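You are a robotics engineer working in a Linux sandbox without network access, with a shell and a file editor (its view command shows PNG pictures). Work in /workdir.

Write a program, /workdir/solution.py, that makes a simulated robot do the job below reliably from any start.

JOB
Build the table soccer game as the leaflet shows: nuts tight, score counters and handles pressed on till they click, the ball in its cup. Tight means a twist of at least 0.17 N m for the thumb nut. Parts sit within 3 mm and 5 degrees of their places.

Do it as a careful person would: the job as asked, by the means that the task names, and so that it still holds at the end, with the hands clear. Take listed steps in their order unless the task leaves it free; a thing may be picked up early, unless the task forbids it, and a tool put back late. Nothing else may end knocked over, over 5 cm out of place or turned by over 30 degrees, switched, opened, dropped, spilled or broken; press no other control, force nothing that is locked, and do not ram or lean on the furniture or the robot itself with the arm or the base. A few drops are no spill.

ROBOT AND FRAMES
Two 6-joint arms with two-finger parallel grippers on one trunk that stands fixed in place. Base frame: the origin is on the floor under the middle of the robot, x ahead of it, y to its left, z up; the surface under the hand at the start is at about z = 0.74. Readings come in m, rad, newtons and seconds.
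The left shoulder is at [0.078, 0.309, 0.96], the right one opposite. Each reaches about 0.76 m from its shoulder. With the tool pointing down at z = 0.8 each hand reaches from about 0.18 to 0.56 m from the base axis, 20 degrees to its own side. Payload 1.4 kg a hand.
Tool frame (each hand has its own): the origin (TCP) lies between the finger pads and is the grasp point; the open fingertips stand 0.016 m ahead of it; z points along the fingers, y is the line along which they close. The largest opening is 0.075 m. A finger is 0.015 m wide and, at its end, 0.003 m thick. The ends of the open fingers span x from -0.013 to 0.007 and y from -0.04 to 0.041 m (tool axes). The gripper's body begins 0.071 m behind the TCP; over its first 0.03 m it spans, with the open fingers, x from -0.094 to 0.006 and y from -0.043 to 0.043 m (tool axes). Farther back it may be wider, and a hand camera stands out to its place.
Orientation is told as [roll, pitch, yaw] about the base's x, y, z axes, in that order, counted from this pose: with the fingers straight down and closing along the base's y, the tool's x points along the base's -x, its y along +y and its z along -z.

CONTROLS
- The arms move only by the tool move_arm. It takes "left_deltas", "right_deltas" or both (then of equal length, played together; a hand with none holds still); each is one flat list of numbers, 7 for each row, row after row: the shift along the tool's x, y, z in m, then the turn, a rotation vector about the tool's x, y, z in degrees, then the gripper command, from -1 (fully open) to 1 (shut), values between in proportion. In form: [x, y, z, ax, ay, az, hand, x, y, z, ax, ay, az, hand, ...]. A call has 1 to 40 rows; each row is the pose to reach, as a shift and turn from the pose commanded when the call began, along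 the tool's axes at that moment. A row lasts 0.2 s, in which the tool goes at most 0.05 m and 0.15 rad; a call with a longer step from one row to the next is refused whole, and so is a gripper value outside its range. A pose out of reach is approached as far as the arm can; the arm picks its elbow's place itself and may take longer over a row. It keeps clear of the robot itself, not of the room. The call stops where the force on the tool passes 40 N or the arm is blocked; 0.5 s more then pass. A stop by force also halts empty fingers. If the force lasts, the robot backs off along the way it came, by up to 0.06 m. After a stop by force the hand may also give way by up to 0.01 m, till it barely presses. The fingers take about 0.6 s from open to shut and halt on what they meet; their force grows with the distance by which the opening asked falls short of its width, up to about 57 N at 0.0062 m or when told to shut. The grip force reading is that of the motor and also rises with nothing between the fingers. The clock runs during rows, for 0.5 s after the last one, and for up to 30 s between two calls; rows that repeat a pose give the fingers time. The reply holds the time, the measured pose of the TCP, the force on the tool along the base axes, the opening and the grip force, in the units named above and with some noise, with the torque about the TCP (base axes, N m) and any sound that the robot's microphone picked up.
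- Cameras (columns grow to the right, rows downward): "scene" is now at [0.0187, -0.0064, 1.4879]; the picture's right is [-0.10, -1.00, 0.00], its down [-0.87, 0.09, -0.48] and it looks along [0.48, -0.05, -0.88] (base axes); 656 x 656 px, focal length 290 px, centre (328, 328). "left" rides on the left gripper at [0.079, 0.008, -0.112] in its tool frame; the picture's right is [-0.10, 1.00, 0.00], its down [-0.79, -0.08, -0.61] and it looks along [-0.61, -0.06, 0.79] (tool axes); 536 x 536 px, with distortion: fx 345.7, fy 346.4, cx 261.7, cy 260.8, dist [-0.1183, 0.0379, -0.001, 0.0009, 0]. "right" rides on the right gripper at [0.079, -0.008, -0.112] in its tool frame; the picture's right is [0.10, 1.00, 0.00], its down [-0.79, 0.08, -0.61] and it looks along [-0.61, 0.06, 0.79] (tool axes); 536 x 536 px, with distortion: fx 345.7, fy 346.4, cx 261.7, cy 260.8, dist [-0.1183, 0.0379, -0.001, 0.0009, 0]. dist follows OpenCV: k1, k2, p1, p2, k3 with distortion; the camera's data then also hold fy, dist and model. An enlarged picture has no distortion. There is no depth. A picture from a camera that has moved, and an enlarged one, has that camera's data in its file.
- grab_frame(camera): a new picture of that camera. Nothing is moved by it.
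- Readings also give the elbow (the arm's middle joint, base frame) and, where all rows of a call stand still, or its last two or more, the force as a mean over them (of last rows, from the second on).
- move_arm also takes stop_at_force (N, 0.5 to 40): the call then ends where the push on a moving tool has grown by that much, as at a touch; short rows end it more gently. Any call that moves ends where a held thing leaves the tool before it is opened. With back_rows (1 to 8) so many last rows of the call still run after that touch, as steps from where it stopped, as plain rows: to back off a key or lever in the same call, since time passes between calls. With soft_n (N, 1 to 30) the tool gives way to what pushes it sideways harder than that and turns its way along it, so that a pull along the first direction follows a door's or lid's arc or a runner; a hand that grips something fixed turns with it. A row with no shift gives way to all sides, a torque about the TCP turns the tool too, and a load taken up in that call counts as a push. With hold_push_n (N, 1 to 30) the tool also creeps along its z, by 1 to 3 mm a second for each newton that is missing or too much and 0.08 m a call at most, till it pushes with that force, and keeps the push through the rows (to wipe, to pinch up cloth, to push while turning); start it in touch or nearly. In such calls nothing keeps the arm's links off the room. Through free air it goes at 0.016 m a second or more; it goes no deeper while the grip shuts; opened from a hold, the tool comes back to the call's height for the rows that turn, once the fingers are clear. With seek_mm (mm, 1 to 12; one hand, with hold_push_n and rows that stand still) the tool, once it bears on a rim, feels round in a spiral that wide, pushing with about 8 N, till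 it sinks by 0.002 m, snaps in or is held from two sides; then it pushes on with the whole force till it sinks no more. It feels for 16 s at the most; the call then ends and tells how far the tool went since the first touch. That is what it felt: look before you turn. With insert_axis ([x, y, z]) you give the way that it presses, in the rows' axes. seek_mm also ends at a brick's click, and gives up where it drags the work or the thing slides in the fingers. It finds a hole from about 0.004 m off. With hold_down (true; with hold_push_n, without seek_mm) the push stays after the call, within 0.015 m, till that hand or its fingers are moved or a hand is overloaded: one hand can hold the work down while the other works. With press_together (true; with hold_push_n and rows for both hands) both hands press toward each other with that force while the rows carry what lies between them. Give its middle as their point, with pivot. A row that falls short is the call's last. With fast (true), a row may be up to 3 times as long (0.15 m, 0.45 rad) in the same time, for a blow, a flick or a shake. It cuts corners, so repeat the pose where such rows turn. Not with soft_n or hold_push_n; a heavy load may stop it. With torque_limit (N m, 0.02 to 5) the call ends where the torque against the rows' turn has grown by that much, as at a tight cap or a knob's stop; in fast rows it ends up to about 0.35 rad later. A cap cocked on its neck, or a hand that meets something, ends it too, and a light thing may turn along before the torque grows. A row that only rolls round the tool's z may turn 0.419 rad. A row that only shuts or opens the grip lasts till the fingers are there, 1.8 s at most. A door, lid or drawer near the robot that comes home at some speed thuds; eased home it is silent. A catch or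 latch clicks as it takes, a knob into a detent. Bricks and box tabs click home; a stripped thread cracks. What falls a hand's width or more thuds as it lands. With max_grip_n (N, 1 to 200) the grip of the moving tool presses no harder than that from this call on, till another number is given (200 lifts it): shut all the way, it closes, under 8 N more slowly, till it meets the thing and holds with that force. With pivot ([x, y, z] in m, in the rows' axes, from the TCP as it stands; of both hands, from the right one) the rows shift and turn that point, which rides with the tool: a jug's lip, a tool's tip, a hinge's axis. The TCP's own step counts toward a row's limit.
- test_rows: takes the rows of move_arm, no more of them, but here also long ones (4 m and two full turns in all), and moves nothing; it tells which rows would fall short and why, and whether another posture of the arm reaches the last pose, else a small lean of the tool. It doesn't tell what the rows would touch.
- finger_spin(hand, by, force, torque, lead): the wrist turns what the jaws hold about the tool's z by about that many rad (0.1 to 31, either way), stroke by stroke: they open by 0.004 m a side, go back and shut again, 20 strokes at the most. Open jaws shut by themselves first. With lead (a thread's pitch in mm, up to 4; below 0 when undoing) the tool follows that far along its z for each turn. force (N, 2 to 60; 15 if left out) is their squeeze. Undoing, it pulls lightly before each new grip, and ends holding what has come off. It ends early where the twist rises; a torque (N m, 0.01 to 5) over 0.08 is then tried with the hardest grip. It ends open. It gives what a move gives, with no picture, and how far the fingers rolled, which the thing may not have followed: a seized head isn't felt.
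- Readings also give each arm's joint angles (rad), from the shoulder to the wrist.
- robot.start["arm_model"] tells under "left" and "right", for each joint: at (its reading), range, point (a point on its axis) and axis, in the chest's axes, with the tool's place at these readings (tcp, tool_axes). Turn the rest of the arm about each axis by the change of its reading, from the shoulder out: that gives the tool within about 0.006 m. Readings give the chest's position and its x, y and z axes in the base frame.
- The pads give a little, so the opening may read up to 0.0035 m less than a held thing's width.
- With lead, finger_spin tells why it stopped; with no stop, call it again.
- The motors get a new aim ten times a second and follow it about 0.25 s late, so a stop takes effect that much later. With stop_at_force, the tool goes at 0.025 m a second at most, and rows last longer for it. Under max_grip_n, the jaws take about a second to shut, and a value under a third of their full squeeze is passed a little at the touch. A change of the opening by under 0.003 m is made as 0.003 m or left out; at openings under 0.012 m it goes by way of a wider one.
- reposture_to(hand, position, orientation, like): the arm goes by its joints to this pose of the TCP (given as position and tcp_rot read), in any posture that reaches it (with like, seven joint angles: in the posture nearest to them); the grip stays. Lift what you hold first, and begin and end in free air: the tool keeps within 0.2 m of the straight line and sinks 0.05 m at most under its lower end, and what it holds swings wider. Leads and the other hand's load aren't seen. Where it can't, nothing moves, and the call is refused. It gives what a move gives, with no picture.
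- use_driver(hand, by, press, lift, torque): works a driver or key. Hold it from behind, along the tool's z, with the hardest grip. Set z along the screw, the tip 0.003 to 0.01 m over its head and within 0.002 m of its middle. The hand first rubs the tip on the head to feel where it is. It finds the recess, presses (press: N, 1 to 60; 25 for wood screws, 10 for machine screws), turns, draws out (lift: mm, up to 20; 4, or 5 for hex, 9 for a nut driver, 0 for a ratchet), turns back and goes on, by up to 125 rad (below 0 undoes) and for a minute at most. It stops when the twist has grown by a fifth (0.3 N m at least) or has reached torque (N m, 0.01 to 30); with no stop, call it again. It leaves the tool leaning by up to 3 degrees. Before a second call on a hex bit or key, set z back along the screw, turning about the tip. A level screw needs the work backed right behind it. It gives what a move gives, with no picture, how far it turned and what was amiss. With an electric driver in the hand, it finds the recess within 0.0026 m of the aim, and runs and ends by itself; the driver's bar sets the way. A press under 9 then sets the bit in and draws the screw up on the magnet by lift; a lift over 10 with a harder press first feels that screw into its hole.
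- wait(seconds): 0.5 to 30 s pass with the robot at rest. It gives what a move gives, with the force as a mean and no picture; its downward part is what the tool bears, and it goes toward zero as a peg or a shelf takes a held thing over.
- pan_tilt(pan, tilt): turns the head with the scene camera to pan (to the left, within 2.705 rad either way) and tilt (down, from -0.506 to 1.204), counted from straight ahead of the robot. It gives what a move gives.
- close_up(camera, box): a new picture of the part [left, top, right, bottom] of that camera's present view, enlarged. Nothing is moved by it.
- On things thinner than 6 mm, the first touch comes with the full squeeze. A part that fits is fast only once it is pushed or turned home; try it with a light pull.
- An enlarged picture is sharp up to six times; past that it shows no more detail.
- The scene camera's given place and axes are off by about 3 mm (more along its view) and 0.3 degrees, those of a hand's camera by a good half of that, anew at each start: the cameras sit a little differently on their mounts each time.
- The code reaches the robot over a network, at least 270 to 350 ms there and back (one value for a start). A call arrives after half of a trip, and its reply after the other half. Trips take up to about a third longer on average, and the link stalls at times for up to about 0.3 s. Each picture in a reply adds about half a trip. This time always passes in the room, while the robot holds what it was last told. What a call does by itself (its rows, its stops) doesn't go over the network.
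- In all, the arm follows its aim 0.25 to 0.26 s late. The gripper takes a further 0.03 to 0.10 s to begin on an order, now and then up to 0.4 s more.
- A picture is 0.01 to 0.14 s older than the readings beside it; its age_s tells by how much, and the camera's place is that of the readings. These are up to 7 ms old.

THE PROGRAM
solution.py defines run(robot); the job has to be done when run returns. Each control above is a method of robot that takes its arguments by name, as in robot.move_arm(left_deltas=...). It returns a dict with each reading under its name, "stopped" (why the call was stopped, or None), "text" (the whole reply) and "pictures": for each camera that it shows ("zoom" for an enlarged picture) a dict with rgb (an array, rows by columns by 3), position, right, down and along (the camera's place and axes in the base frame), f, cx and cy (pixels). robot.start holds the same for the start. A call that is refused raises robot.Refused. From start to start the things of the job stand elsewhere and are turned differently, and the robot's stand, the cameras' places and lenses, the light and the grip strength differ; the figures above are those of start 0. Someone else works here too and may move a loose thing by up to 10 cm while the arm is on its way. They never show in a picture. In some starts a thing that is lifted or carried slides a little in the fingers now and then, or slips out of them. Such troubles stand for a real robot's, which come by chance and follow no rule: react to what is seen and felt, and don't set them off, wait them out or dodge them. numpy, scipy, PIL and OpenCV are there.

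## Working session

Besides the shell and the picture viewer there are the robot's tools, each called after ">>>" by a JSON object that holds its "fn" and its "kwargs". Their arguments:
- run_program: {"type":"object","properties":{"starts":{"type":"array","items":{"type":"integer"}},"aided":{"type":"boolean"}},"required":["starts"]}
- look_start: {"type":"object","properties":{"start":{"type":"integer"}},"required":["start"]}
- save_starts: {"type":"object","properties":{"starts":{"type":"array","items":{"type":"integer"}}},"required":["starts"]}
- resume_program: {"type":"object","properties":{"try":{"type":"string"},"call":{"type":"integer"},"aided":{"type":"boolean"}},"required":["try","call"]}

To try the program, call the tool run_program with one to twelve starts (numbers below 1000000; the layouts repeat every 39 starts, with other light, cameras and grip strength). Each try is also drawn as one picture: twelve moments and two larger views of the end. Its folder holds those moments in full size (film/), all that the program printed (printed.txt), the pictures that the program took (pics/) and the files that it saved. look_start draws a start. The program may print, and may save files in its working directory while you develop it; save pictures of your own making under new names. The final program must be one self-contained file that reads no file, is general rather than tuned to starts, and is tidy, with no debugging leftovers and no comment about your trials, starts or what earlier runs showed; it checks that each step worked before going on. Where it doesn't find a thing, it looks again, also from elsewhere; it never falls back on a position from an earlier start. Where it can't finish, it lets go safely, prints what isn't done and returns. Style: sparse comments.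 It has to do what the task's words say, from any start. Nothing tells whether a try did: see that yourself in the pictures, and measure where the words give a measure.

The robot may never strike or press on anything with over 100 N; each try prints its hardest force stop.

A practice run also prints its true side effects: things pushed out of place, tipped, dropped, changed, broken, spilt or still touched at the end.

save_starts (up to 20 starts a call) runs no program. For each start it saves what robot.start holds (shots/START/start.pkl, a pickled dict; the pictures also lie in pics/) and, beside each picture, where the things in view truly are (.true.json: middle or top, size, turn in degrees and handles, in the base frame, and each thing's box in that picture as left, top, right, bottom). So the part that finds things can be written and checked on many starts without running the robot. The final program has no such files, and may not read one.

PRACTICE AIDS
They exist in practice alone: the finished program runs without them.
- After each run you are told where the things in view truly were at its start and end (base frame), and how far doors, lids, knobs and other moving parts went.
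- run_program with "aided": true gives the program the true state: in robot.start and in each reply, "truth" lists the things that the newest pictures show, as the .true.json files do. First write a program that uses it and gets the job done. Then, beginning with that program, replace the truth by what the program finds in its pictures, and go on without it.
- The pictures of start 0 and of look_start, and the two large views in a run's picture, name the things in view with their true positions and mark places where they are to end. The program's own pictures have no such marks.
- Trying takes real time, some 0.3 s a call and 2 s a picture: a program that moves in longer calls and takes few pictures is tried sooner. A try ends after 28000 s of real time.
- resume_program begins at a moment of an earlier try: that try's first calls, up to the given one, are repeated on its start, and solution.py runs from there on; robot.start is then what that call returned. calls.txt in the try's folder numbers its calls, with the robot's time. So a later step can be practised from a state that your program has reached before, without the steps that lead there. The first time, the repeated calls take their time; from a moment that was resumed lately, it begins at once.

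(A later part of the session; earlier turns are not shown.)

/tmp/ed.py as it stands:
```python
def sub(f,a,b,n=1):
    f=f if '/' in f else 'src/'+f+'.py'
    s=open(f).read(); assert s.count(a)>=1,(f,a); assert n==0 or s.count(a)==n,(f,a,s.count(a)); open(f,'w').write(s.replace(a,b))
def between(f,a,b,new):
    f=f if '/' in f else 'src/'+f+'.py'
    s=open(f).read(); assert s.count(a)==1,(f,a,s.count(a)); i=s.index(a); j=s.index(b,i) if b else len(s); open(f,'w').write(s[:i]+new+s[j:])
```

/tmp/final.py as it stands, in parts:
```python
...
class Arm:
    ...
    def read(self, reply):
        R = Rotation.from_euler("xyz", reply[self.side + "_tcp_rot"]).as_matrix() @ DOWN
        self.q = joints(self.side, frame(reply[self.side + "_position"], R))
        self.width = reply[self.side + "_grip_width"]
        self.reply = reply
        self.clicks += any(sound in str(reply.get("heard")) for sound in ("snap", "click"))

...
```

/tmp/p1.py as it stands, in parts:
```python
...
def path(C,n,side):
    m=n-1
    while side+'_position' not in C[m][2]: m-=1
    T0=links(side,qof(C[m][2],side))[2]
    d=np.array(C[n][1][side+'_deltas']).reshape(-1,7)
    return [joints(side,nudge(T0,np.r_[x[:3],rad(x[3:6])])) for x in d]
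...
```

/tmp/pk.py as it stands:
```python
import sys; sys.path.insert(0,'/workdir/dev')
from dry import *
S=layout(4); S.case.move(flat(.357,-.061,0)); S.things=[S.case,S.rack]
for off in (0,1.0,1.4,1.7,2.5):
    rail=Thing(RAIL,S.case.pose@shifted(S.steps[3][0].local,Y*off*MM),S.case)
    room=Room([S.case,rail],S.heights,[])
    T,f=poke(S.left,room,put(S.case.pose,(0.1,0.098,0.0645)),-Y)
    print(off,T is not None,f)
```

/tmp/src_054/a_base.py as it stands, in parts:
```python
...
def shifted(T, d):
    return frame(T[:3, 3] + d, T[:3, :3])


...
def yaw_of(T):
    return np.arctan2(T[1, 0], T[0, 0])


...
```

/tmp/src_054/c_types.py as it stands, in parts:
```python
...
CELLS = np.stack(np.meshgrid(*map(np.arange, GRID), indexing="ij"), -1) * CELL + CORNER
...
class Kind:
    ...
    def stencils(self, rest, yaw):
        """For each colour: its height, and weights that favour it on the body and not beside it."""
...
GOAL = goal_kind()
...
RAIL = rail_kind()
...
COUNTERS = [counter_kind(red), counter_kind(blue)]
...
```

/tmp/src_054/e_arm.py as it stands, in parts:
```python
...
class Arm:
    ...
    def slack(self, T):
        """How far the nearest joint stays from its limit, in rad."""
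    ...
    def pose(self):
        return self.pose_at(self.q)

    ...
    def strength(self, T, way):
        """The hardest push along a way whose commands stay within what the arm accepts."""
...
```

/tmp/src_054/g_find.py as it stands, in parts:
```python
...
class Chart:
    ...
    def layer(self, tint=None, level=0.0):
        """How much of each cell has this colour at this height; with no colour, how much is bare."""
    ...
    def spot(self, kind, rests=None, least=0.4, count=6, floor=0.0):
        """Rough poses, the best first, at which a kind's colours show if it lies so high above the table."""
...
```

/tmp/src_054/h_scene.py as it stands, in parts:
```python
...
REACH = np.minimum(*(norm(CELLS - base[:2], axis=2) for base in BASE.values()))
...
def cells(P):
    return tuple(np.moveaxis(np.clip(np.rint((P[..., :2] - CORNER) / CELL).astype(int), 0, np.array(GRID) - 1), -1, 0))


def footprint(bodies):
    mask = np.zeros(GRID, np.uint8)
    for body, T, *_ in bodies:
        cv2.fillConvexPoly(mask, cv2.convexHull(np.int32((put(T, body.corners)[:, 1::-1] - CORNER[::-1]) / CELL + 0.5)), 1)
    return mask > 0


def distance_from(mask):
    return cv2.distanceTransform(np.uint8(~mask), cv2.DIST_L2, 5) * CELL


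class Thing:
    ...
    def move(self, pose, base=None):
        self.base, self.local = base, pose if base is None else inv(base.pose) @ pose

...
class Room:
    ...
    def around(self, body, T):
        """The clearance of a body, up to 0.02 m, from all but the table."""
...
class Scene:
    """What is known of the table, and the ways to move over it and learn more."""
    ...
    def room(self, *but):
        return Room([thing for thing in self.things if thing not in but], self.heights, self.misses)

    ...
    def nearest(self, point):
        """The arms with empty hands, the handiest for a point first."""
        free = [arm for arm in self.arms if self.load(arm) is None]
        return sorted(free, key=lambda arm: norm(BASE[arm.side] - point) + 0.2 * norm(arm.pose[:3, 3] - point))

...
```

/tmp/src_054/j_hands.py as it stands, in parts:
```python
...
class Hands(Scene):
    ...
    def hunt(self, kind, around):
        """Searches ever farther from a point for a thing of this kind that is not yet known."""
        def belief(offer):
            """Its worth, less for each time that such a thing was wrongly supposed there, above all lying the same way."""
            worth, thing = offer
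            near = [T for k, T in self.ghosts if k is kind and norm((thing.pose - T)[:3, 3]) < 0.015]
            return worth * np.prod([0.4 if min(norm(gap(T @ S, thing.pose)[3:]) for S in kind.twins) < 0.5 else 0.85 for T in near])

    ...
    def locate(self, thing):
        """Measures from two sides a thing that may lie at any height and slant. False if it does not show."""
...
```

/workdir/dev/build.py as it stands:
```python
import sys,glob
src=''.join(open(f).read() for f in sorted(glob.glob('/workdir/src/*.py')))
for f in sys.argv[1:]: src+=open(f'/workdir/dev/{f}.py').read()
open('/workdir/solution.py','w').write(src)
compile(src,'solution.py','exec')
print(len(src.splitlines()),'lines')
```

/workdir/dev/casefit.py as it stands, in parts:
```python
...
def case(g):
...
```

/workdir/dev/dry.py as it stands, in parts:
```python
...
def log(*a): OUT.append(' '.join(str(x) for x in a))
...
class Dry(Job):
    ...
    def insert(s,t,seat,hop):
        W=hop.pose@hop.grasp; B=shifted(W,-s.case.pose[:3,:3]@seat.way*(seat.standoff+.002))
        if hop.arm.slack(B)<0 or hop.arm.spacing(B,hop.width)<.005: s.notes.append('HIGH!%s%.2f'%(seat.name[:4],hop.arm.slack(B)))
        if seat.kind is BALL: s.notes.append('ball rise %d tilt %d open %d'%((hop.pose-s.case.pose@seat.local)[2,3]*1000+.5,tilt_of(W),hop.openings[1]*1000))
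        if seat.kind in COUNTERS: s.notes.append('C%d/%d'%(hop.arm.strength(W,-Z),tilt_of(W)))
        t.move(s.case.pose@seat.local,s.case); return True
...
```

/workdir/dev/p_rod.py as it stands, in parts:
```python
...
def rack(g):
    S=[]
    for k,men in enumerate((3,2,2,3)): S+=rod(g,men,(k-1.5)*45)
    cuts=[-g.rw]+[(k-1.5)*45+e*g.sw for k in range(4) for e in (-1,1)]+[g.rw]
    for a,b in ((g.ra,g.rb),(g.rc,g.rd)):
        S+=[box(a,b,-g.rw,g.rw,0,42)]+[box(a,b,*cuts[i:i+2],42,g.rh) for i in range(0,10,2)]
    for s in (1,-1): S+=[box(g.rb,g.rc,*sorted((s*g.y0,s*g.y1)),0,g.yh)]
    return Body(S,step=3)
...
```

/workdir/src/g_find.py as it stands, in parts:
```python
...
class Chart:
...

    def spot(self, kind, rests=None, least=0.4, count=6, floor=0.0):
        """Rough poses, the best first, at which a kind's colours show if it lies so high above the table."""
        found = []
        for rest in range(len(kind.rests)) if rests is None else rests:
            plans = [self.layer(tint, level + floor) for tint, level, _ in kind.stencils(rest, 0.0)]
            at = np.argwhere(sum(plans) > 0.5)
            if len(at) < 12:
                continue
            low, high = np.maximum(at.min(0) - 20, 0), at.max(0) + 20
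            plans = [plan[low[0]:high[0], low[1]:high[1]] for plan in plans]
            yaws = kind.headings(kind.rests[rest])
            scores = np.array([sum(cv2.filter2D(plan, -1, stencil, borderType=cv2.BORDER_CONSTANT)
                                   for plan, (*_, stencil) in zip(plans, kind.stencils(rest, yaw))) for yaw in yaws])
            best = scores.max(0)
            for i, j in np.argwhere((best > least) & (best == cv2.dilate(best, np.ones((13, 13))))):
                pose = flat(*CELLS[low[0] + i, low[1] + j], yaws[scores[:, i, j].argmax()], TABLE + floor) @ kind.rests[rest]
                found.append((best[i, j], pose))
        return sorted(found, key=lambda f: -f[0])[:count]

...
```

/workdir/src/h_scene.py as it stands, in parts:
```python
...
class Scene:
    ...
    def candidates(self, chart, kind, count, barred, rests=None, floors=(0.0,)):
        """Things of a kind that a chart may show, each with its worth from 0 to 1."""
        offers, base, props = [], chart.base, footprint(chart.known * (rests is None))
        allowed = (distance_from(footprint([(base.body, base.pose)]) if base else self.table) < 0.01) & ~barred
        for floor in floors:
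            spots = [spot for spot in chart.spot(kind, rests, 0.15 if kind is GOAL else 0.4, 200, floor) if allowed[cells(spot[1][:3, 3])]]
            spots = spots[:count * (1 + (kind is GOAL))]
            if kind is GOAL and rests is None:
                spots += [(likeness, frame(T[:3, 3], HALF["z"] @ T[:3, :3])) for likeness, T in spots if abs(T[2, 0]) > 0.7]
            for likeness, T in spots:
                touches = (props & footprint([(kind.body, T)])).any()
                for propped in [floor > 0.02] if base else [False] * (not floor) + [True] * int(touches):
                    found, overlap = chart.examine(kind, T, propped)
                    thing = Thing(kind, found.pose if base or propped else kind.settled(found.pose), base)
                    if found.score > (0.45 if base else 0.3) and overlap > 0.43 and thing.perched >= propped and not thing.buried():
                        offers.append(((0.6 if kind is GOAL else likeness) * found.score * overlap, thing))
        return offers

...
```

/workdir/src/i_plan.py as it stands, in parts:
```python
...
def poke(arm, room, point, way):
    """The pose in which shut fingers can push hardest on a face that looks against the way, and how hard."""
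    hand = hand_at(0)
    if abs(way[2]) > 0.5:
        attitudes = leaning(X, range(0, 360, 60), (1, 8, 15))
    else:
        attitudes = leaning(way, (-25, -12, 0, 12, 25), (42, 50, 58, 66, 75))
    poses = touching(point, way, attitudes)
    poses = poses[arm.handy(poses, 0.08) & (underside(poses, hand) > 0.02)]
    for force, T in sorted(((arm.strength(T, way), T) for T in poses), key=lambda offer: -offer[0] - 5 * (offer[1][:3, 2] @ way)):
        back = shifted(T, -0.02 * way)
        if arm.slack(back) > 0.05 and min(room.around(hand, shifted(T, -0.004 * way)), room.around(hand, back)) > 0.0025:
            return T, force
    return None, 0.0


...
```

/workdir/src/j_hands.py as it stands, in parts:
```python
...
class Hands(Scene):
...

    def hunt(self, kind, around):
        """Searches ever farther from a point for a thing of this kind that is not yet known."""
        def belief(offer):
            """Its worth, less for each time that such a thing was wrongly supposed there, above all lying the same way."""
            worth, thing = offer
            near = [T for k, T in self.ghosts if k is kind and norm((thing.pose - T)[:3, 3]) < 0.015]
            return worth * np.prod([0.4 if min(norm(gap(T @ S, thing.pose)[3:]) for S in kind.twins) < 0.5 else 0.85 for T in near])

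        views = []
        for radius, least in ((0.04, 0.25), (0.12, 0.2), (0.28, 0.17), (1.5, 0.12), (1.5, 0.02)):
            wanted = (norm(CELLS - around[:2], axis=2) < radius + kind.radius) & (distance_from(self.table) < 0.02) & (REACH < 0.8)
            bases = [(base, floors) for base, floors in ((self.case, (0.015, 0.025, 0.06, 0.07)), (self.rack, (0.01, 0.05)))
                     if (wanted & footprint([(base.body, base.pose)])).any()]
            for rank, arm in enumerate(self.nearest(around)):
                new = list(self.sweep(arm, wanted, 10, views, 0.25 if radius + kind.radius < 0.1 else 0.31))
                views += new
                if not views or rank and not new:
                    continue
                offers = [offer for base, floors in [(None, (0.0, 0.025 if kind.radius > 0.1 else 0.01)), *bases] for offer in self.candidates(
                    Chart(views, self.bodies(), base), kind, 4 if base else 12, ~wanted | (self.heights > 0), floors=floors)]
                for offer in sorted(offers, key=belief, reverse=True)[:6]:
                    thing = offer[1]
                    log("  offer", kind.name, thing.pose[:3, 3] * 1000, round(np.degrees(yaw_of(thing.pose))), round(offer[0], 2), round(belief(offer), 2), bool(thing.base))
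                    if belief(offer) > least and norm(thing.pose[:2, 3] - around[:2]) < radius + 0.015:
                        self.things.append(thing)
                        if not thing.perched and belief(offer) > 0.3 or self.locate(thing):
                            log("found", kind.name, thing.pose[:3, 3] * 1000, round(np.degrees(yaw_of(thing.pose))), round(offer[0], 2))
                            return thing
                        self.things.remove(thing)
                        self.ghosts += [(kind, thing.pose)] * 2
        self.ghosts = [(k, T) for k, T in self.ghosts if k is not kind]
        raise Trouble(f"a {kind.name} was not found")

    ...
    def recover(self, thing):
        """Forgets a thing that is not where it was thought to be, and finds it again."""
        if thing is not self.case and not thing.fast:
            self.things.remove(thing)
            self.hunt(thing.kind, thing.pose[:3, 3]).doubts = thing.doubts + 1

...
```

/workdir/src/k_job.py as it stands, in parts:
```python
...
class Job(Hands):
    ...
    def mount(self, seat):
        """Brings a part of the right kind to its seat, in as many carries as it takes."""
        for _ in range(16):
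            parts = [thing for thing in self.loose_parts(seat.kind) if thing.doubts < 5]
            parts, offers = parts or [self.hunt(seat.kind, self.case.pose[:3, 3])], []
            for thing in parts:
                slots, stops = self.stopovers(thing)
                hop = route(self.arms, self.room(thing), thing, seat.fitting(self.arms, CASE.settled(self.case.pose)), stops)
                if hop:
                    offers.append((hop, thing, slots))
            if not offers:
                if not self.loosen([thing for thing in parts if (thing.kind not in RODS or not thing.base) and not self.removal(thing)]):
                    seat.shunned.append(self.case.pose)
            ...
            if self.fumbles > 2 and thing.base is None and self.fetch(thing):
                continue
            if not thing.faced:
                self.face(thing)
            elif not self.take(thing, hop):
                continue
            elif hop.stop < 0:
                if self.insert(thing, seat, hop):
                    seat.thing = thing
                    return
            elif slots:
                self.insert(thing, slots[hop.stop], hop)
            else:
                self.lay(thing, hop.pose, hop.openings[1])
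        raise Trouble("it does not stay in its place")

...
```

View /tmp/a.png

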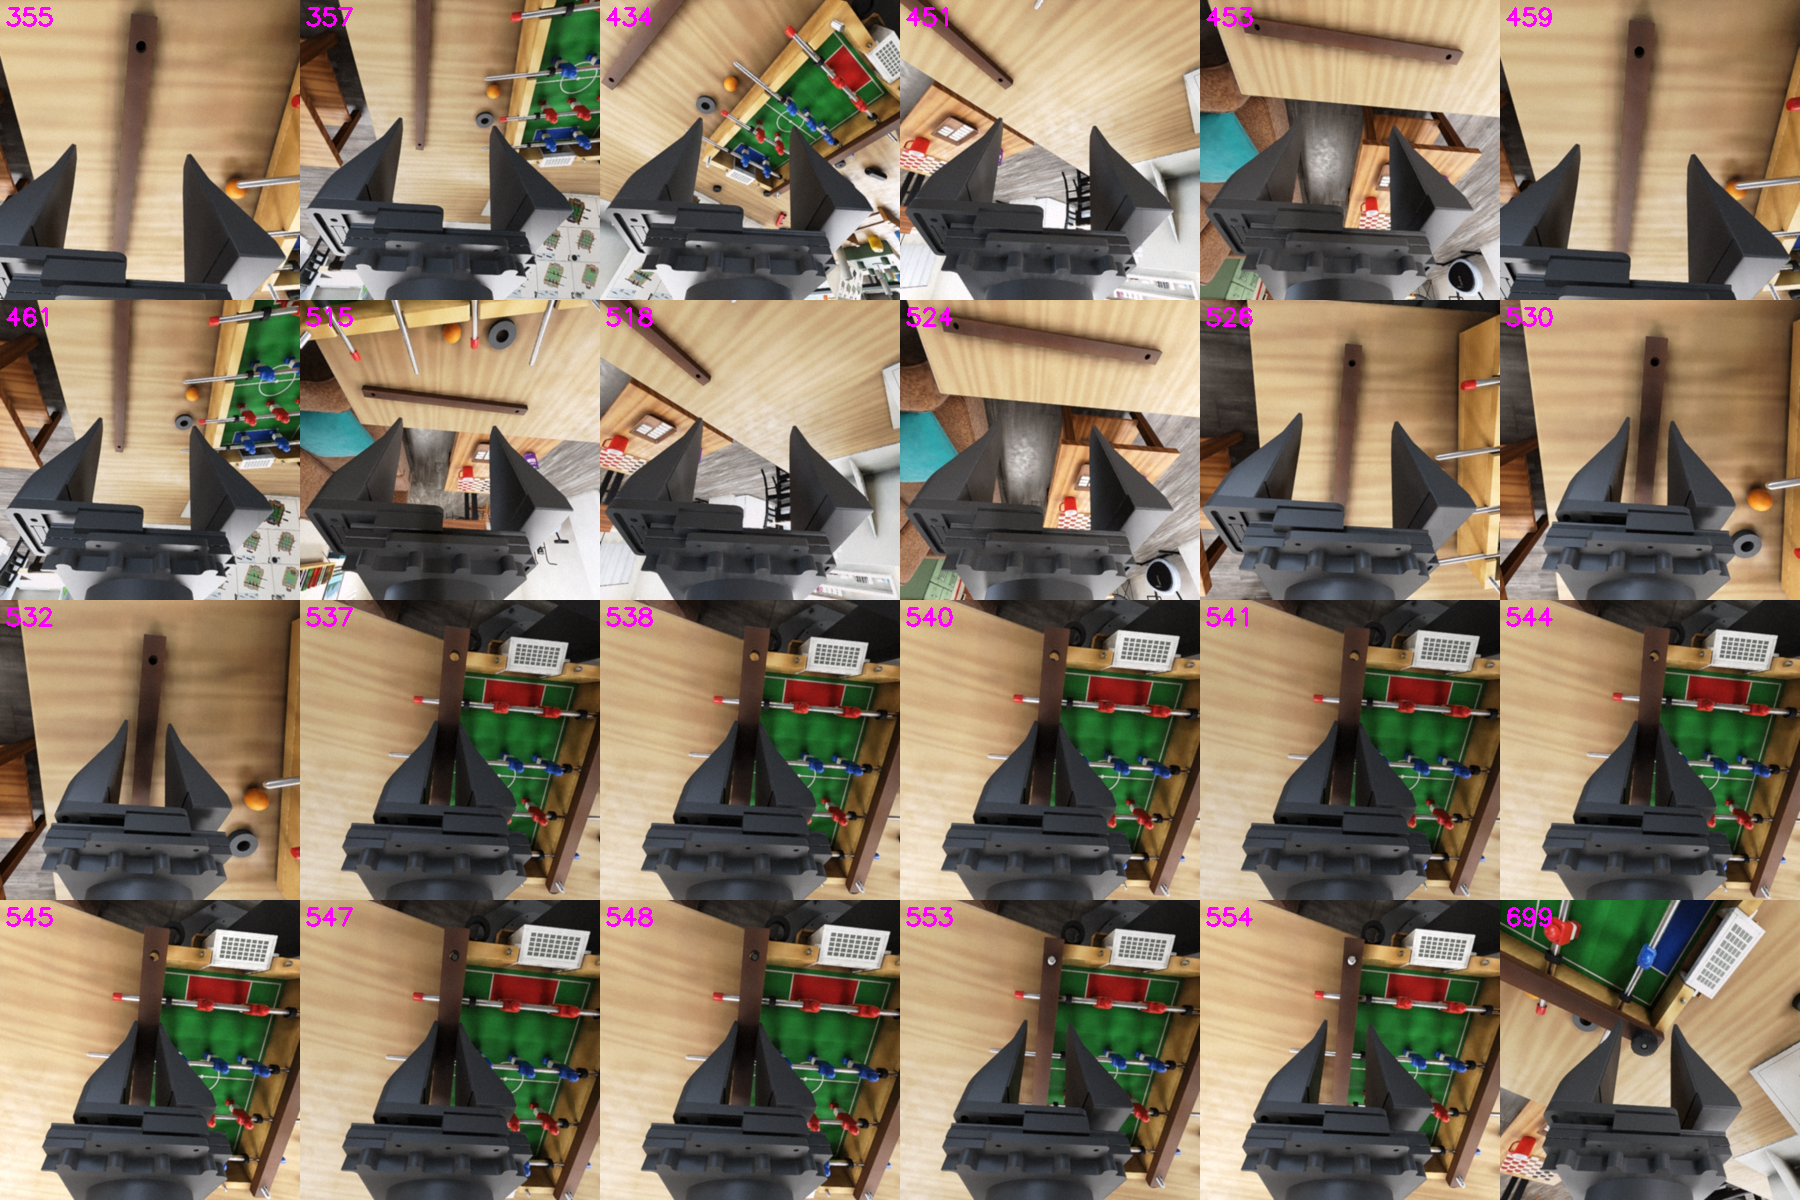

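```bash
cd /workdir; cat > /tmp/e1.py <<'E'
import sys; sys.path.insert(0,'/tmp')
from ed import *
sub('g_find','''    def spot(self, kind, rests=None, least=0.4, count=6, floor=0.0):
        """Rough poses, the best first, at which a kind's colours show if it lies so high above the table."""
''','''    def spot(self, kind, rests=None, least=0.4, count=6, floor=0.0, carved=False):
        """Rough poses, the best first, at which a kind's colours show if it lies so high above the table.

        If carved, they must show at its foot as well as at its top, which takes out the smear of slanting views.
        """
''')
sub('g_find','''            plans = [self.layer(tint, level + floor) for tint, level, _ in kind.stencils(rest, 0.0)]
''','''            plans = [np.minimum(*(self.layer(tint, z + floor + 0.005) for z in (0, level))) if carved else self.layer(tint, level + floor)
                     for tint, level, _ in kind.stencils(rest, 0.0)]
''')
sub('h_scene','''        for floor in floors:
            spots = [spot for spot in chart.spot(kind, rests, 0.15 if kind is GOAL else 0.4, 200, floor) if allowed[cells(spot[1][:3, 3])]]
            spots = spots[:count * (1 + (kind is GOAL))]
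''','''        for floor, carved in [(floor, False) for floor in floors] + [(0.0, True)] * (kind is GOAL and not base):
            spots = chart.spot(kind, rests, 0.15 if kind is GOAL else 0.4, 200, floor, carved)
            spots = [spot for spot in spots if allowed[cells(spot[1][:3, 3])]][:count * (1 + (kind is GOAL and not carved))]
''')
sub('j_hands','''            for rank, arm in enumerate(self.nearest(around)):
''','''            barred = ~wanted | (self.heights > 0) & ((radius < 1) | (REACH > 0.73) | (CELLS[..., 1] > self.rack.pose[1, 3]))
            for rank, arm in enumerate(self.nearest(around)):
''')
sub('j_hands','''4 if base else 12, ~wanted | (self.heights > 0), floors=floors)]''','''4 if base else 12, barred, floors=floors)]''')
sub('j_hands','''                            log("found", kind.name, thing.pose[:3, 3] * 1000, round(np.degrees(yaw_of(thing.pose))), round(offer[0], 2))
''','''                            log("found", kind.name, thing.pose[:3, 3] * 1000, round(np.degrees(yaw_of(thing.pose))), round(offer[0], 2))
                            if self.heights[cells(thing.pose[:3, 3])]:
                                self.heights[distance_from(footprint([(thing.body, thing.pose)])) < 0.05] = 0
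''')
sub('j_hands','''                        if not thing.perched and belief(offer) > 0.3 or self.locate(thing):''',
'''                        plain = not thing.perched and not self.heights[cells(thing.pose[:3, 3])]
                        if plain and belief(offer) > 0.3 or self.locate(thing):''')
sub('j_hands','''    def hunt(self, kind, around):
        """Searches ever farther from a point for a thing of this kind that is not yet known."""
''','''    def hunt(self, kind, around, doubts):
        """Searches ever farther from a point for a thing of this kind that is not yet known, at last among supposed obstacles."""
''')
sub('j_hands','''                            return thing
                        self.things.remove(thing)''','''                            thing.doubts = doubts
                            return thing
                        self.things.remove(thing)''')
sub('j_hands','''            self.hunt(thing.kind, thing.pose[:3, 3]).doubts = thing.doubts + 1''','''            self.hunt(thing.kind, thing.pose[:3, 3], thing.doubts + 1)''')
sub('k_job','''[self.hunt(seat.kind, self.case.pose[:3, 3])], []''','''[self.hunt(seat.kind, self.case.pose[:3, 3], min(seat.failures, 2))], []''')
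sub('k_job','''                    seat.thing = thing
                    return
''','''                    seat.thing = thing
                    if seat.kind in (GOAL, RAIL, *COUNTERS):
                        thing.move(self.case.pose @ seat.local, self.case)
                    return
''')
sub('i_plan','''    for force, T in sorted(((arm.strength(T, way), T) for T in poses), key=lambda offer: -offer[0] - 5 * (offer[1][:3, 2] @ way)):
        back = shifted(T, -0.02 * way)
        if arm.slack(back) > 0.05 and min(room.around(hand, shifted(T, -0.004 * way)), room.around(hand, back)) > 0.0025:
''','''    offers = sorted(((arm.strength(T, way), T) for T in poses), key=lambda offer: -offer[0] - 5 * (offer[1][:3, 2] @ way))
    for least, (force, T) in itertools.product((0.0025, 0), offers):
        back = shifted(T, -0.02 * way)
        if arm.slack(back) > 0.05 and min(room.around(hand, shifted(T, -0.004 * way)), room.around(hand, back)) > least:
''')
E
python3 /tmp/e1.py; grep -n "hunt(" src/*.py dev/x8.py dev/dry.py
cat > dev/_cfg.py <<'E'
CAP, STEP_CAP, GO_ON = 1500, 1300, False
PLANS = {s: ((0,), {}, 0, True) for s in range(400)}
_collect = Scene.collect
def _blind(self, chart):
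    _collect(self, chart)
    if os.getcwd().endswith('start120'):
        self.things = [t for t in self.things if not (t.kind is GOAL and t.pose[0, 3] > 0.7)]
Scene.collect = _blind
E
python3 dev/build.py rec ck _cfg x8; cd dev; OMP_NUM_THREADS=1 python3 /tmp/pk.py; OMP_NUM_THREADS=1 timeout 250 python3 dry.py 4 | cut -c1-400
```

```text
src/j_hands.py:65:    def hunt(self, kind, around, doubts):
src/j_hands.py:116:            self.hunt(thing.kind, thing.pose[:3, 3], thing.doubts + 1)
src/k_job.py:260:            parts, offers = parts or [self.hunt(seat.kind, self.case.pose[:3, 3], min(seat.failures, 2))], []
2823 lines
0 True 40.0
1.0 True 40.0
1.4 True 40.0
1.7 True 40.0
2.5 True 40.0
4 ok e201 79s {'carry': 33, 'haul': 5, 'tow': 2} HAUL(364,-190,14) N234 N234 N210 HAUL(414,-70,0) N240 C40/0 HAUL(349,-69,0) tow:blue scor C25/7 tow:handle H40/40 H40/40 H35/39 HAUL(414,-39,0) H40/40 HAUL(459,-30,11) ball rise 0 tilt 0 open 38
```

>>> {"fn": "run_program", "kwargs": {"starts": [159,120]}}

```text
start 159: the program ran to its end; ended at 518 s after 244 calls; force stops 0; side effects: none; picture: runs/056_start159/film.png
truly, at the start (base frame, m): soccer game case middle [0.517, -0.105, 0.781], turned -91.0 degrees; red defense rod middle [0.488, 0.501, 0.776], turned -95.0 degrees; blue attack rod middle [0.492, 0.411, 0.776], turned -101.0 degrees; red attack rod middle [0.486, 0.546, 0.776], turned -101.0 degrees; blue defense rod middle [0.49, 0.456, 0.776], turned -95.0 degrees; goal middle [0.56, -0.438, 0.76], turned -9.0 degrees; side rail middle [0.537, 0.335, 0.746], turned 86.0 degrees; goal middle [0.73, -0.227, 0.76], turned 98.0 degrees; side rail middle [0.504, -0.369, 0.746], turned -91.0 degrees; small ball middle [0.643, -0.251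, 0.751], turned -67.0 degrees; rod handle middle [0.387, 0.149, 0.75], turned 156.0 degrees; thumb nut middle [0.674, 0.025, 0.746], turned 85.0 degrees; rod handle middle [0.45, 0.138, 0.75], turned -8.0 degrees; thumb nut middle [0.383, 0.031, 0.746], turned -43.0 degrees; rod handle middle [0.454, 0.043, 0.75], turned -158.0 degrees; thumb nut middle [0.554, 0.224, 0.746], turned 75.0 degrees
truly, at the end (base frame, m): soccer game case middle [0.475, -0.062, 0.781], turned -125.0 degrees; red defense rod middle [0.488, 0.501, 0.776], turned -95.0 degrees; blue attack rod middle [0.492, 0.411, 0.776], turned -101.0 degrees; blue defense rod middle [0.49, 0.456, 0.776], turned -95.0 degrees; goal middle [0.35, 0.027, 0.774], turned 55.0 degrees; side rail middle [0.537, 0.335, 0.746], turned 86.0 degrees; goal middle [0.602, -0.151, 0.774], turned -124.0 degrees; side rail middle [0.504, -0.369, 0.746], turned -91.0 degrees; small ball middle [0.643, -0.251, 0.751], turned -67.0 degrees; rod handle middle [0.387, 0.149, 0.75], turned 156.0 degrees; thumb nut middle [0.674, 0.025, 0.746], turned 85.0 degrees; rod handle middle [0.45, 0.138, 0.75], turned -8.0 degrees; thumb nut middle [0.369, -0.294, 0.746], turned -103.0 degrees; rod handle middle [0.386, -0.426, 0.75], turned 91.0 degrees; thumb nut middle [0.554, 0.224, 0.746], turned 75.0 degrees; rod handle middle [0.358, 0.247, 0.75], turned 1.0 degrees
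not done: []

start 120: the program ran to its end; ended at 705 s after 296 calls; force stops 0; side effects: none; picture: runs/056_start120/film.png
truly, at the start (base frame, m): soccer game case middle [0.517, -0.105, 0.781], turned -91.0 degrees; red defense rod middle [0.488, 0.501, 0.776], turned -95.0 degrees; blue attack rod middle [0.492, 0.411, 0.776], turned -101.0 degrees; red attack rod middle [0.486, 0.546, 0.776], turned -101.0 degrees; blue defense rod middle [0.49, 0.456, 0.776], turned -95.0 degrees; goal middle [0.56, -0.438, 0.76], turned -9.0 degrees; side rail middle [0.537, 0.335, 0.746], turned 86.0 degrees; goal middle [0.73, -0.227, 0.76], turned 98.0 degrees; side rail middle [0.504, -0.369, 0.746], turned -91.0 degrees; small ball middle [0.643, -0.251, 0.751], turned -67.0 degrees; rod handle middle [0.387, 0.149, 0.75], turned 156.0 degrees; thumb nut middle [0.674, 0.025, 0.746], turned 85.0 degrees; rod handle middle [0.45, 0.138, 0.75], turned -8.0 degrees; thumb nut middle [0.383, 0.031, 0.746], turned -43.0 degrees; rod handle middle [0.454, 0.043, 0.75], turned -158.0 degrees; thumb nut middle [0.554, 0.224, 0.746], turned 75.0 degrees
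truly, at the end (base frame, m): soccer game case middle [0.469, -0.071, 0.781], turned -122.0 degrees; red defense rod middle [0.488, 0.501, 0.776], turned -95.0 degrees; blue attack rod middle [0.492, 0.411, 0.776], turned -101.0 degrees; red attack rod middle [0.486, 0.546, 0.776], turned -101.0 degrees; blue defense rod middle [0.49, 0.456, 0.776], turned -95.0 degrees; goal middle [0.339, 0.011, 0.774], turned 58.0 degrees; side rail middle [0.537, 0.335, 0.746], turned 86.0 degrees; goal middle [0.6, -0.153, 0.774], turned -121.0 degrees; side rail middle [0.503, -0.374, 0.746], turned -93.0 degrees; small ball middle [0.643, -0.251, 0.751], turned -67.0 degrees; rod handle middle [0.387, 0.149, 0.75], turned 156.0 degrees; thumb nut middle [0.674, 0.025, 0.746], turned 85.0 degrees; rod handle middle [0.45, 0.138, 0.75], turned -8.0 degrees; thumb nut middle [0.368, -0.292, 0.746], turned -103.0 degrees; rod handle middle [0.426, -0.29, 0.751], turned -178.0 degrees; thumb nut middle [0.554, 0.224, 0.746], turned 75.0 degrees
not done: []
```

```bash
cd /workdir; for s in 159 120; do grep -av "  fit \|hover\|at grasp\|CHECKP\|laid\|  press\|  width\|  peck\|  slide" runs/056_start$s/log.txt | tail -n +17 | cut -c1-150; echo; done
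```

```text
[62 128s] route goal 1 hops 2.9 right 4 checks [ 368.22 -107.95] tilts 15.0 15.0
[65 142s]   face goal -1.0 True
[65 142s] route goal 1 hops 2.9 right 4 checks [ 368.22 -107.95] tilts 15.0 15.0
[93 194s] seated goal [-0.2   0.26 -0.19  0.13  0.09  1.07] 1.06
[93 194s] DONE goal
[93 194s] stand goal 4.1 [480. -70.] -36 [1928697.68       1.34]
[93 194s] route thumb nut 1 hops 3.5 right 24 checks [ 370. -300.] tilts 0.0 0.0
[108 230s] route handle 1 hops 5.6 left 14 checks [370. 240.] tilts 15.0 15.0
[126 273s] route handle 1 hops 4.5 right 40 checks [ 385. -435.] tilts 15.0 15.0
[143 317s] route case 1 hops 2.1 right 4 checks [480. -70.] tilts 7.0 7.0
[179 383s] case off [ 3.69 -0.26  0.    0.    0.   -0.79]
[179 383s] route goal 2 hops 14.8 right 8 checks [ 460. -285.] tilts 45.0 45.0
[181 389s]   face goal -1.0 False
[181 389s] route goal 2 hops 15.3 right 8 checks [ 415. -225.] tilts 45.0 45.0
[198 427s] route goal 1 hops 6.2 right 4 checks [ 606.41 -164.78] tilts 35.0 35.0
[204 440s]   offer goal [ 413.33 -226.08  760.  ] 60 0.56 0.47 False
[204 440s] found goal [ 413.33 -226.08  760.  ] 60 0.56
[204 440s] route goal 2 hops 8.2 right 8 checks [ 430. -255.] tilts 0.0 0.0
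[206 448s]   face goal -1.0 False
[206 448s] route goal 1 hops 7.4 right 4 checks [ 606.41 -164.78] tilts 35.0 35.0
[233 501s] seated goal [-0.43 -3.83  1.55 -1.47 -0.14  0.96] 0.89
[237 505s] seated goal [-0.35 -0.03 -0.01 -0.    0.25  1.2 ] 1.02
[237 505s] DONE goal
[244 518s] END []

[62 123s] route goal 1 hops 2.9 right 4 checks [ 368.37 -109.13] tilts 15.0 15.0
[65 137s]   face goal -1.0 True
[65 137s] route goal 1 hops 2.9 right 4 checks [ 368.37 -109.13] tilts 15.0 15.0
[89 185s] seated goal [-0.08 -0.27 -0.06  0.04  0.07  0.87] 1.05
[89 185s] DONE goal
[89 185s] stand goal 3.3 [475. -80.] -33 [2004720.96       1.15]
[89 185s] route thumb nut 1 hops 3.5 right 24 checks [ 370. -300.] tilts 0.0 0.0
[104 222s] route handle 1 hops 4.6 right 54 checks [ 430. -300.] tilts 15.0 15.0
[120 264s] route case 1 hops 2.1 right 4 checks [475. -80.] tilts 7.0 7.0
[153 327s] case off [ 2.49 -0.85  0.    0.    0.   -0.65]
[183 414s]   offer goal [ 731.   -247.26  760.  ] 6 0.33 0.33 False
[187 434s]   offer goal [ 730.93 -247.29  760.  ] 6 0.32 0.05 False
[187 434s]   offer goal [ 730.94 -247.32  760.  ] 6 0.29 0.21 False
[191 440s] found goal [ 733.24 -245.66  760.  ] 7 0.29
[191 440s] tow goal right [ 732.57 -254.43  795.65] 39.0 [-40.45  29.39   0.  ]
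[204 475s]   towed [-4.48  0.24  0.76 -0.13 -0.91  0.04]
[213 490s]   offer goal [ 695.36 -211.36  760.  ] 10 0.46 0.46 False
[213 490s] found goal [ 695.36 -211.36  760.  ] 10 0.46
[213 490s] tow goal right [ 690.71 -205.19  795.35] 39.0 [ 27.41 -12.2    0.  ]
[222 523s]   towed [-14.63 -35.71  16.63   4.79  -2.79   0.51]
[229 536s]   offer goal [ 757.76 -274.37  760.  ] -170 0.64 0.64 False
[229 536s] found goal [ 757.76 -274.37  760.  ] -170 0.64
[229 536s] tow goal right [ 748.69 -266.77  792.74] 51.0 [-173.57  -77.28    0.  ]
[238 573s]   towed [-2.13 -3.58 -1.87  0.82 -0.41 -0.02]
[245 585s]   offer goal [ 582.13 -343.91  761.52] 23 0.2 0.2 False
[245 585s]   offer goal [ 577.61 -339.4   760.  ] 6 0.12 0.12 False
[255 614s]   offer goal [ 579.22 -347.    760.  ] -175 0.59 0.59 False
[255 614s] found goal [ 579.22 -347.    760.  ] -175 0.59
[255 614s] route goal 1 hops 7.2 right 4 checks [ 605.08 -167.56] tilts 35.0 35.0
[257 628s]   face goal 1.0 False
[257 628s] route goal 1 hops 7.1 right 4 checks [ 605.08 -167.56] tilts 35.0 35.0
[285 688s] seated goal [-0.61 -4.16  1.31 -1.42 -0.1   0.89] 0.92
[289 692s] seated goal [-0.24 -0.32 -0.24  0.08  0.23  1.25] 1.03
[289 692s] DONE goal
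[296 705s] END []
```

```bash
cd /workdir; rm -rf /tmp/src_057; cp -r src /tmp/src_057; python3 dev/final.py; grep -n "log(\|mmd\|checkpoint\|# dev\|open(\|pickle\|truth" solution.py | grep -v "np.log("; grep -n "#" solution.py | cut -c1-170; grep -n "print(" solution.py; sed -n 1,80p solution.py; python3 -m pyflakes solution.py 2>/dev/null | head; python3 - <<'E'
import ast,builtins
src=open('/workdir/solution.py').read(); t=ast.parse(src)
st={n.id for n in ast.walk(t) if isinstance(n,ast.Name) and isinstance(n.ctx,ast.Store)}|{n.name for n in ast.walk(t) if isinstance(n,(ast.FunctionDef,ast.ClassDef))}|{a.arg for a in ast.walk(t) if isinstance(a,ast.arg)}|{(a.asname or a.name).split('.')[0] for n in ast.walk(t) if isinstance(n,(ast.Import,ast.ImportFrom)) for a in n.names}|{n.name for n in ast.walk(t) if isinstance(n,ast.ExceptHandler)}|set(dir(builtins))
print('undefined',{n.id for n in ast.walk(t) if isinstance(n,ast.Name)}-st)
import time; t0=time.time(); exec(compile(src,'s','exec'),{}); print(time.time()-t0)
E
```

```text
2641 lines, longest 151
18:# ---------------------------------------------------------------- frames
74:# ---------------------------------------------------------------- arm geometry
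81:# Spheres round one half of the hand: centre and radius in mm, and whether they ride on the finger.
140:# ---------------------------------------------------------------- solid models (dimensions in mm)
305:# ---------------------------------------------------------------- colours, each from 0 to 1
377:# ---------------------------------------------------------------- kinds of things
531:# ---------------------------------------------------------------- fitting models to pictures
749:# ---------------------------------------------------------------- moving an arm
1083:# ---------------------------------------------------------------- calibration
1163:# ---------------------------------------------------------------- finding things by colour
1251:# ---------------------------------------------------------------- the scene
1440:    # ------------------------------------------------------------ the first survey
1587:# ---------------------------------------------------------------- choosing grips and stopovers
1796:# ---------------------------------------------------------------- handling things
2107:    # ------------------------------------------------------------ fitting parts into the case
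2152:                # It met the post early, so it hangs lower in the fingers than it seems to.
2201:# ---------------------------------------------------------------- the job
2341:    # ------------------------------------------------------------ moving the case
2438:    # ------------------------------------------------------------ putting parts in their places
2522:    # ------------------------------------------------------------ nuts and handles
1265:def footprint(bodies):
1371:        slopes = [thing.box()[:, 2].max() - TABLE - np.maximum(distance_from(footprint([(thing.body, thing.pose)])) - 0.02, 0)
1532:        gain = np.where(footprint(self.bodies()), 0, chart.layer() - 0.4)[:240, :420]
1546:        solid = margins & (chart.layer() < 0.4) & (distance_from(footprint(self.bodies())) > 0.03)
1559:        offers, base, props = [], chart.base, footprint(chart.known * (rests is None))
1560:        allowed = (distance_from(footprint([(base.body, base.pose)]) if base else self.table) < 0.01) & ~barred
1567:                touches = (props & footprint([(kind.body, T)])).any()
1580:            own = footprint([(thing.body, thing.pose)])
1581:            shared = (own & footprint([(t.body, t.pose) for t in added])).sum() / own.sum()
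1824:        return footprint(self.bodies(*but)) | ~self.table | (self.heights > 0)
1871:                     if (wanted & footprint([(base.body, base.pose)])).any()]
1887:                                self.heights[distance_from(footprint([(thing.body, thing.pose)])) < 0.05] = 0
2086:        fixed = footprint([(t.body, t.pose) for t in self.things if t.kind in (CASE, RACK, RING)]) | (distance_from(self.table) > 0.02)
2328:                        self.clear(distance_from(footprint([(seat.kind.body, self.case.pose @ seat.local)])) < 0.01)
2338:                print(f"{seat.name}: {trouble}")
2345:        swept = footprint([(CASE.body, between(self.case.pose, T, t)) for t in np.linspace(0, 1, 9)])
2347:        return (distance_from(swept | footprint(riders)) < 0.01) | (distance_from(footprint([(CASE.body, T)])) < 0.02)
2425:        around = distance_from(footprint([(thing.body, thing.pose) for thing in things])) < 0.09
2630:                print(f"The {arm.side} arm could not be parked: {trouble}")
2638:        print(f"Stopped, as {trouble}.")
2641:    print("Not done: " + ", ".join(missing) if missing else "The game is built.")
"""Builds the table soccer game with two arms, guided by the hand cameras."""
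import contextlib
import functools
import itertools

import cv2
import numpy as np
from scipy.spatial.transform import Rotation

MM = 1e-3
TABLE = 0.74
X, Y, Z = np.eye(3)
DOWN = np.diag([-1.0, 1.0, -1.0])
norm = np.linalg.norm
rad = np.radians


# ---------------------------------------------------------------- frames

def turn(w):
    return cv2.Rodrigues(np.asarray(w, float))[0]


def rotvec(R):
    return Rotation.from_matrix(R).as_rotvec()


def frame(p=(0, 0, 0), R=None):
    T = np.eye(4)
    T[:3, 3] = p
    if R is not None:
        T[:3, :3] = R
    return T


def flat(x, y, yaw, z=TABLE):
    return frame((x, y, z), turn(Z * yaw))


def inv(T):
    return frame(-T[:3, :3].T @ T[:3, 3], T[:3, :3].T)


def put(T, P):
    return np.asarray(P, float) @ T[:3, :3].T + T[:3, 3]


def shifted(T, d):
    return frame(T[:3, 3] + d, T[:3, :3])


def nudge(T, v):
    return T @ frame(v[:3], turn(v[3:]))


def gap(A, B):
    """The shift and turn, in A's axes, that lead from A to B."""
    D = inv(A) @ B
    return np.r_[D[:3, 3], rotvec(D[:3, :3])]


def yaw_of(T):
    return np.arctan2(T[1, 0], T[0, 0])


def wrap(a):
    return (a + np.pi) % (2 * np.pi) - np.pi


def unit(v):
    return v / np.maximum(norm(v, axis=-1, keepdims=True), 1e-12)


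# ---------------------------------------------------------------- arm geometry

BASE = {"left": np.array([0.06, 0.3, 0.96]), "right": np.array([0.06, -0.3, 0.96])}
SHOULDER, UPPER, FORE, BEND, WRIST = 0.02, 0.264, 0.2522, 0.24, 0.0738
HAND = np.array([0.0443, 0.0, 0.1664])
LOW = np.array([-2.5, -1.53, BEND, -1.535, -1.535, -2.059])
HIGH = np.array([2.5, 2.05, 3.05, 1.535, 1.535, 2.059])
undefined set()
1.8409903049468994
```

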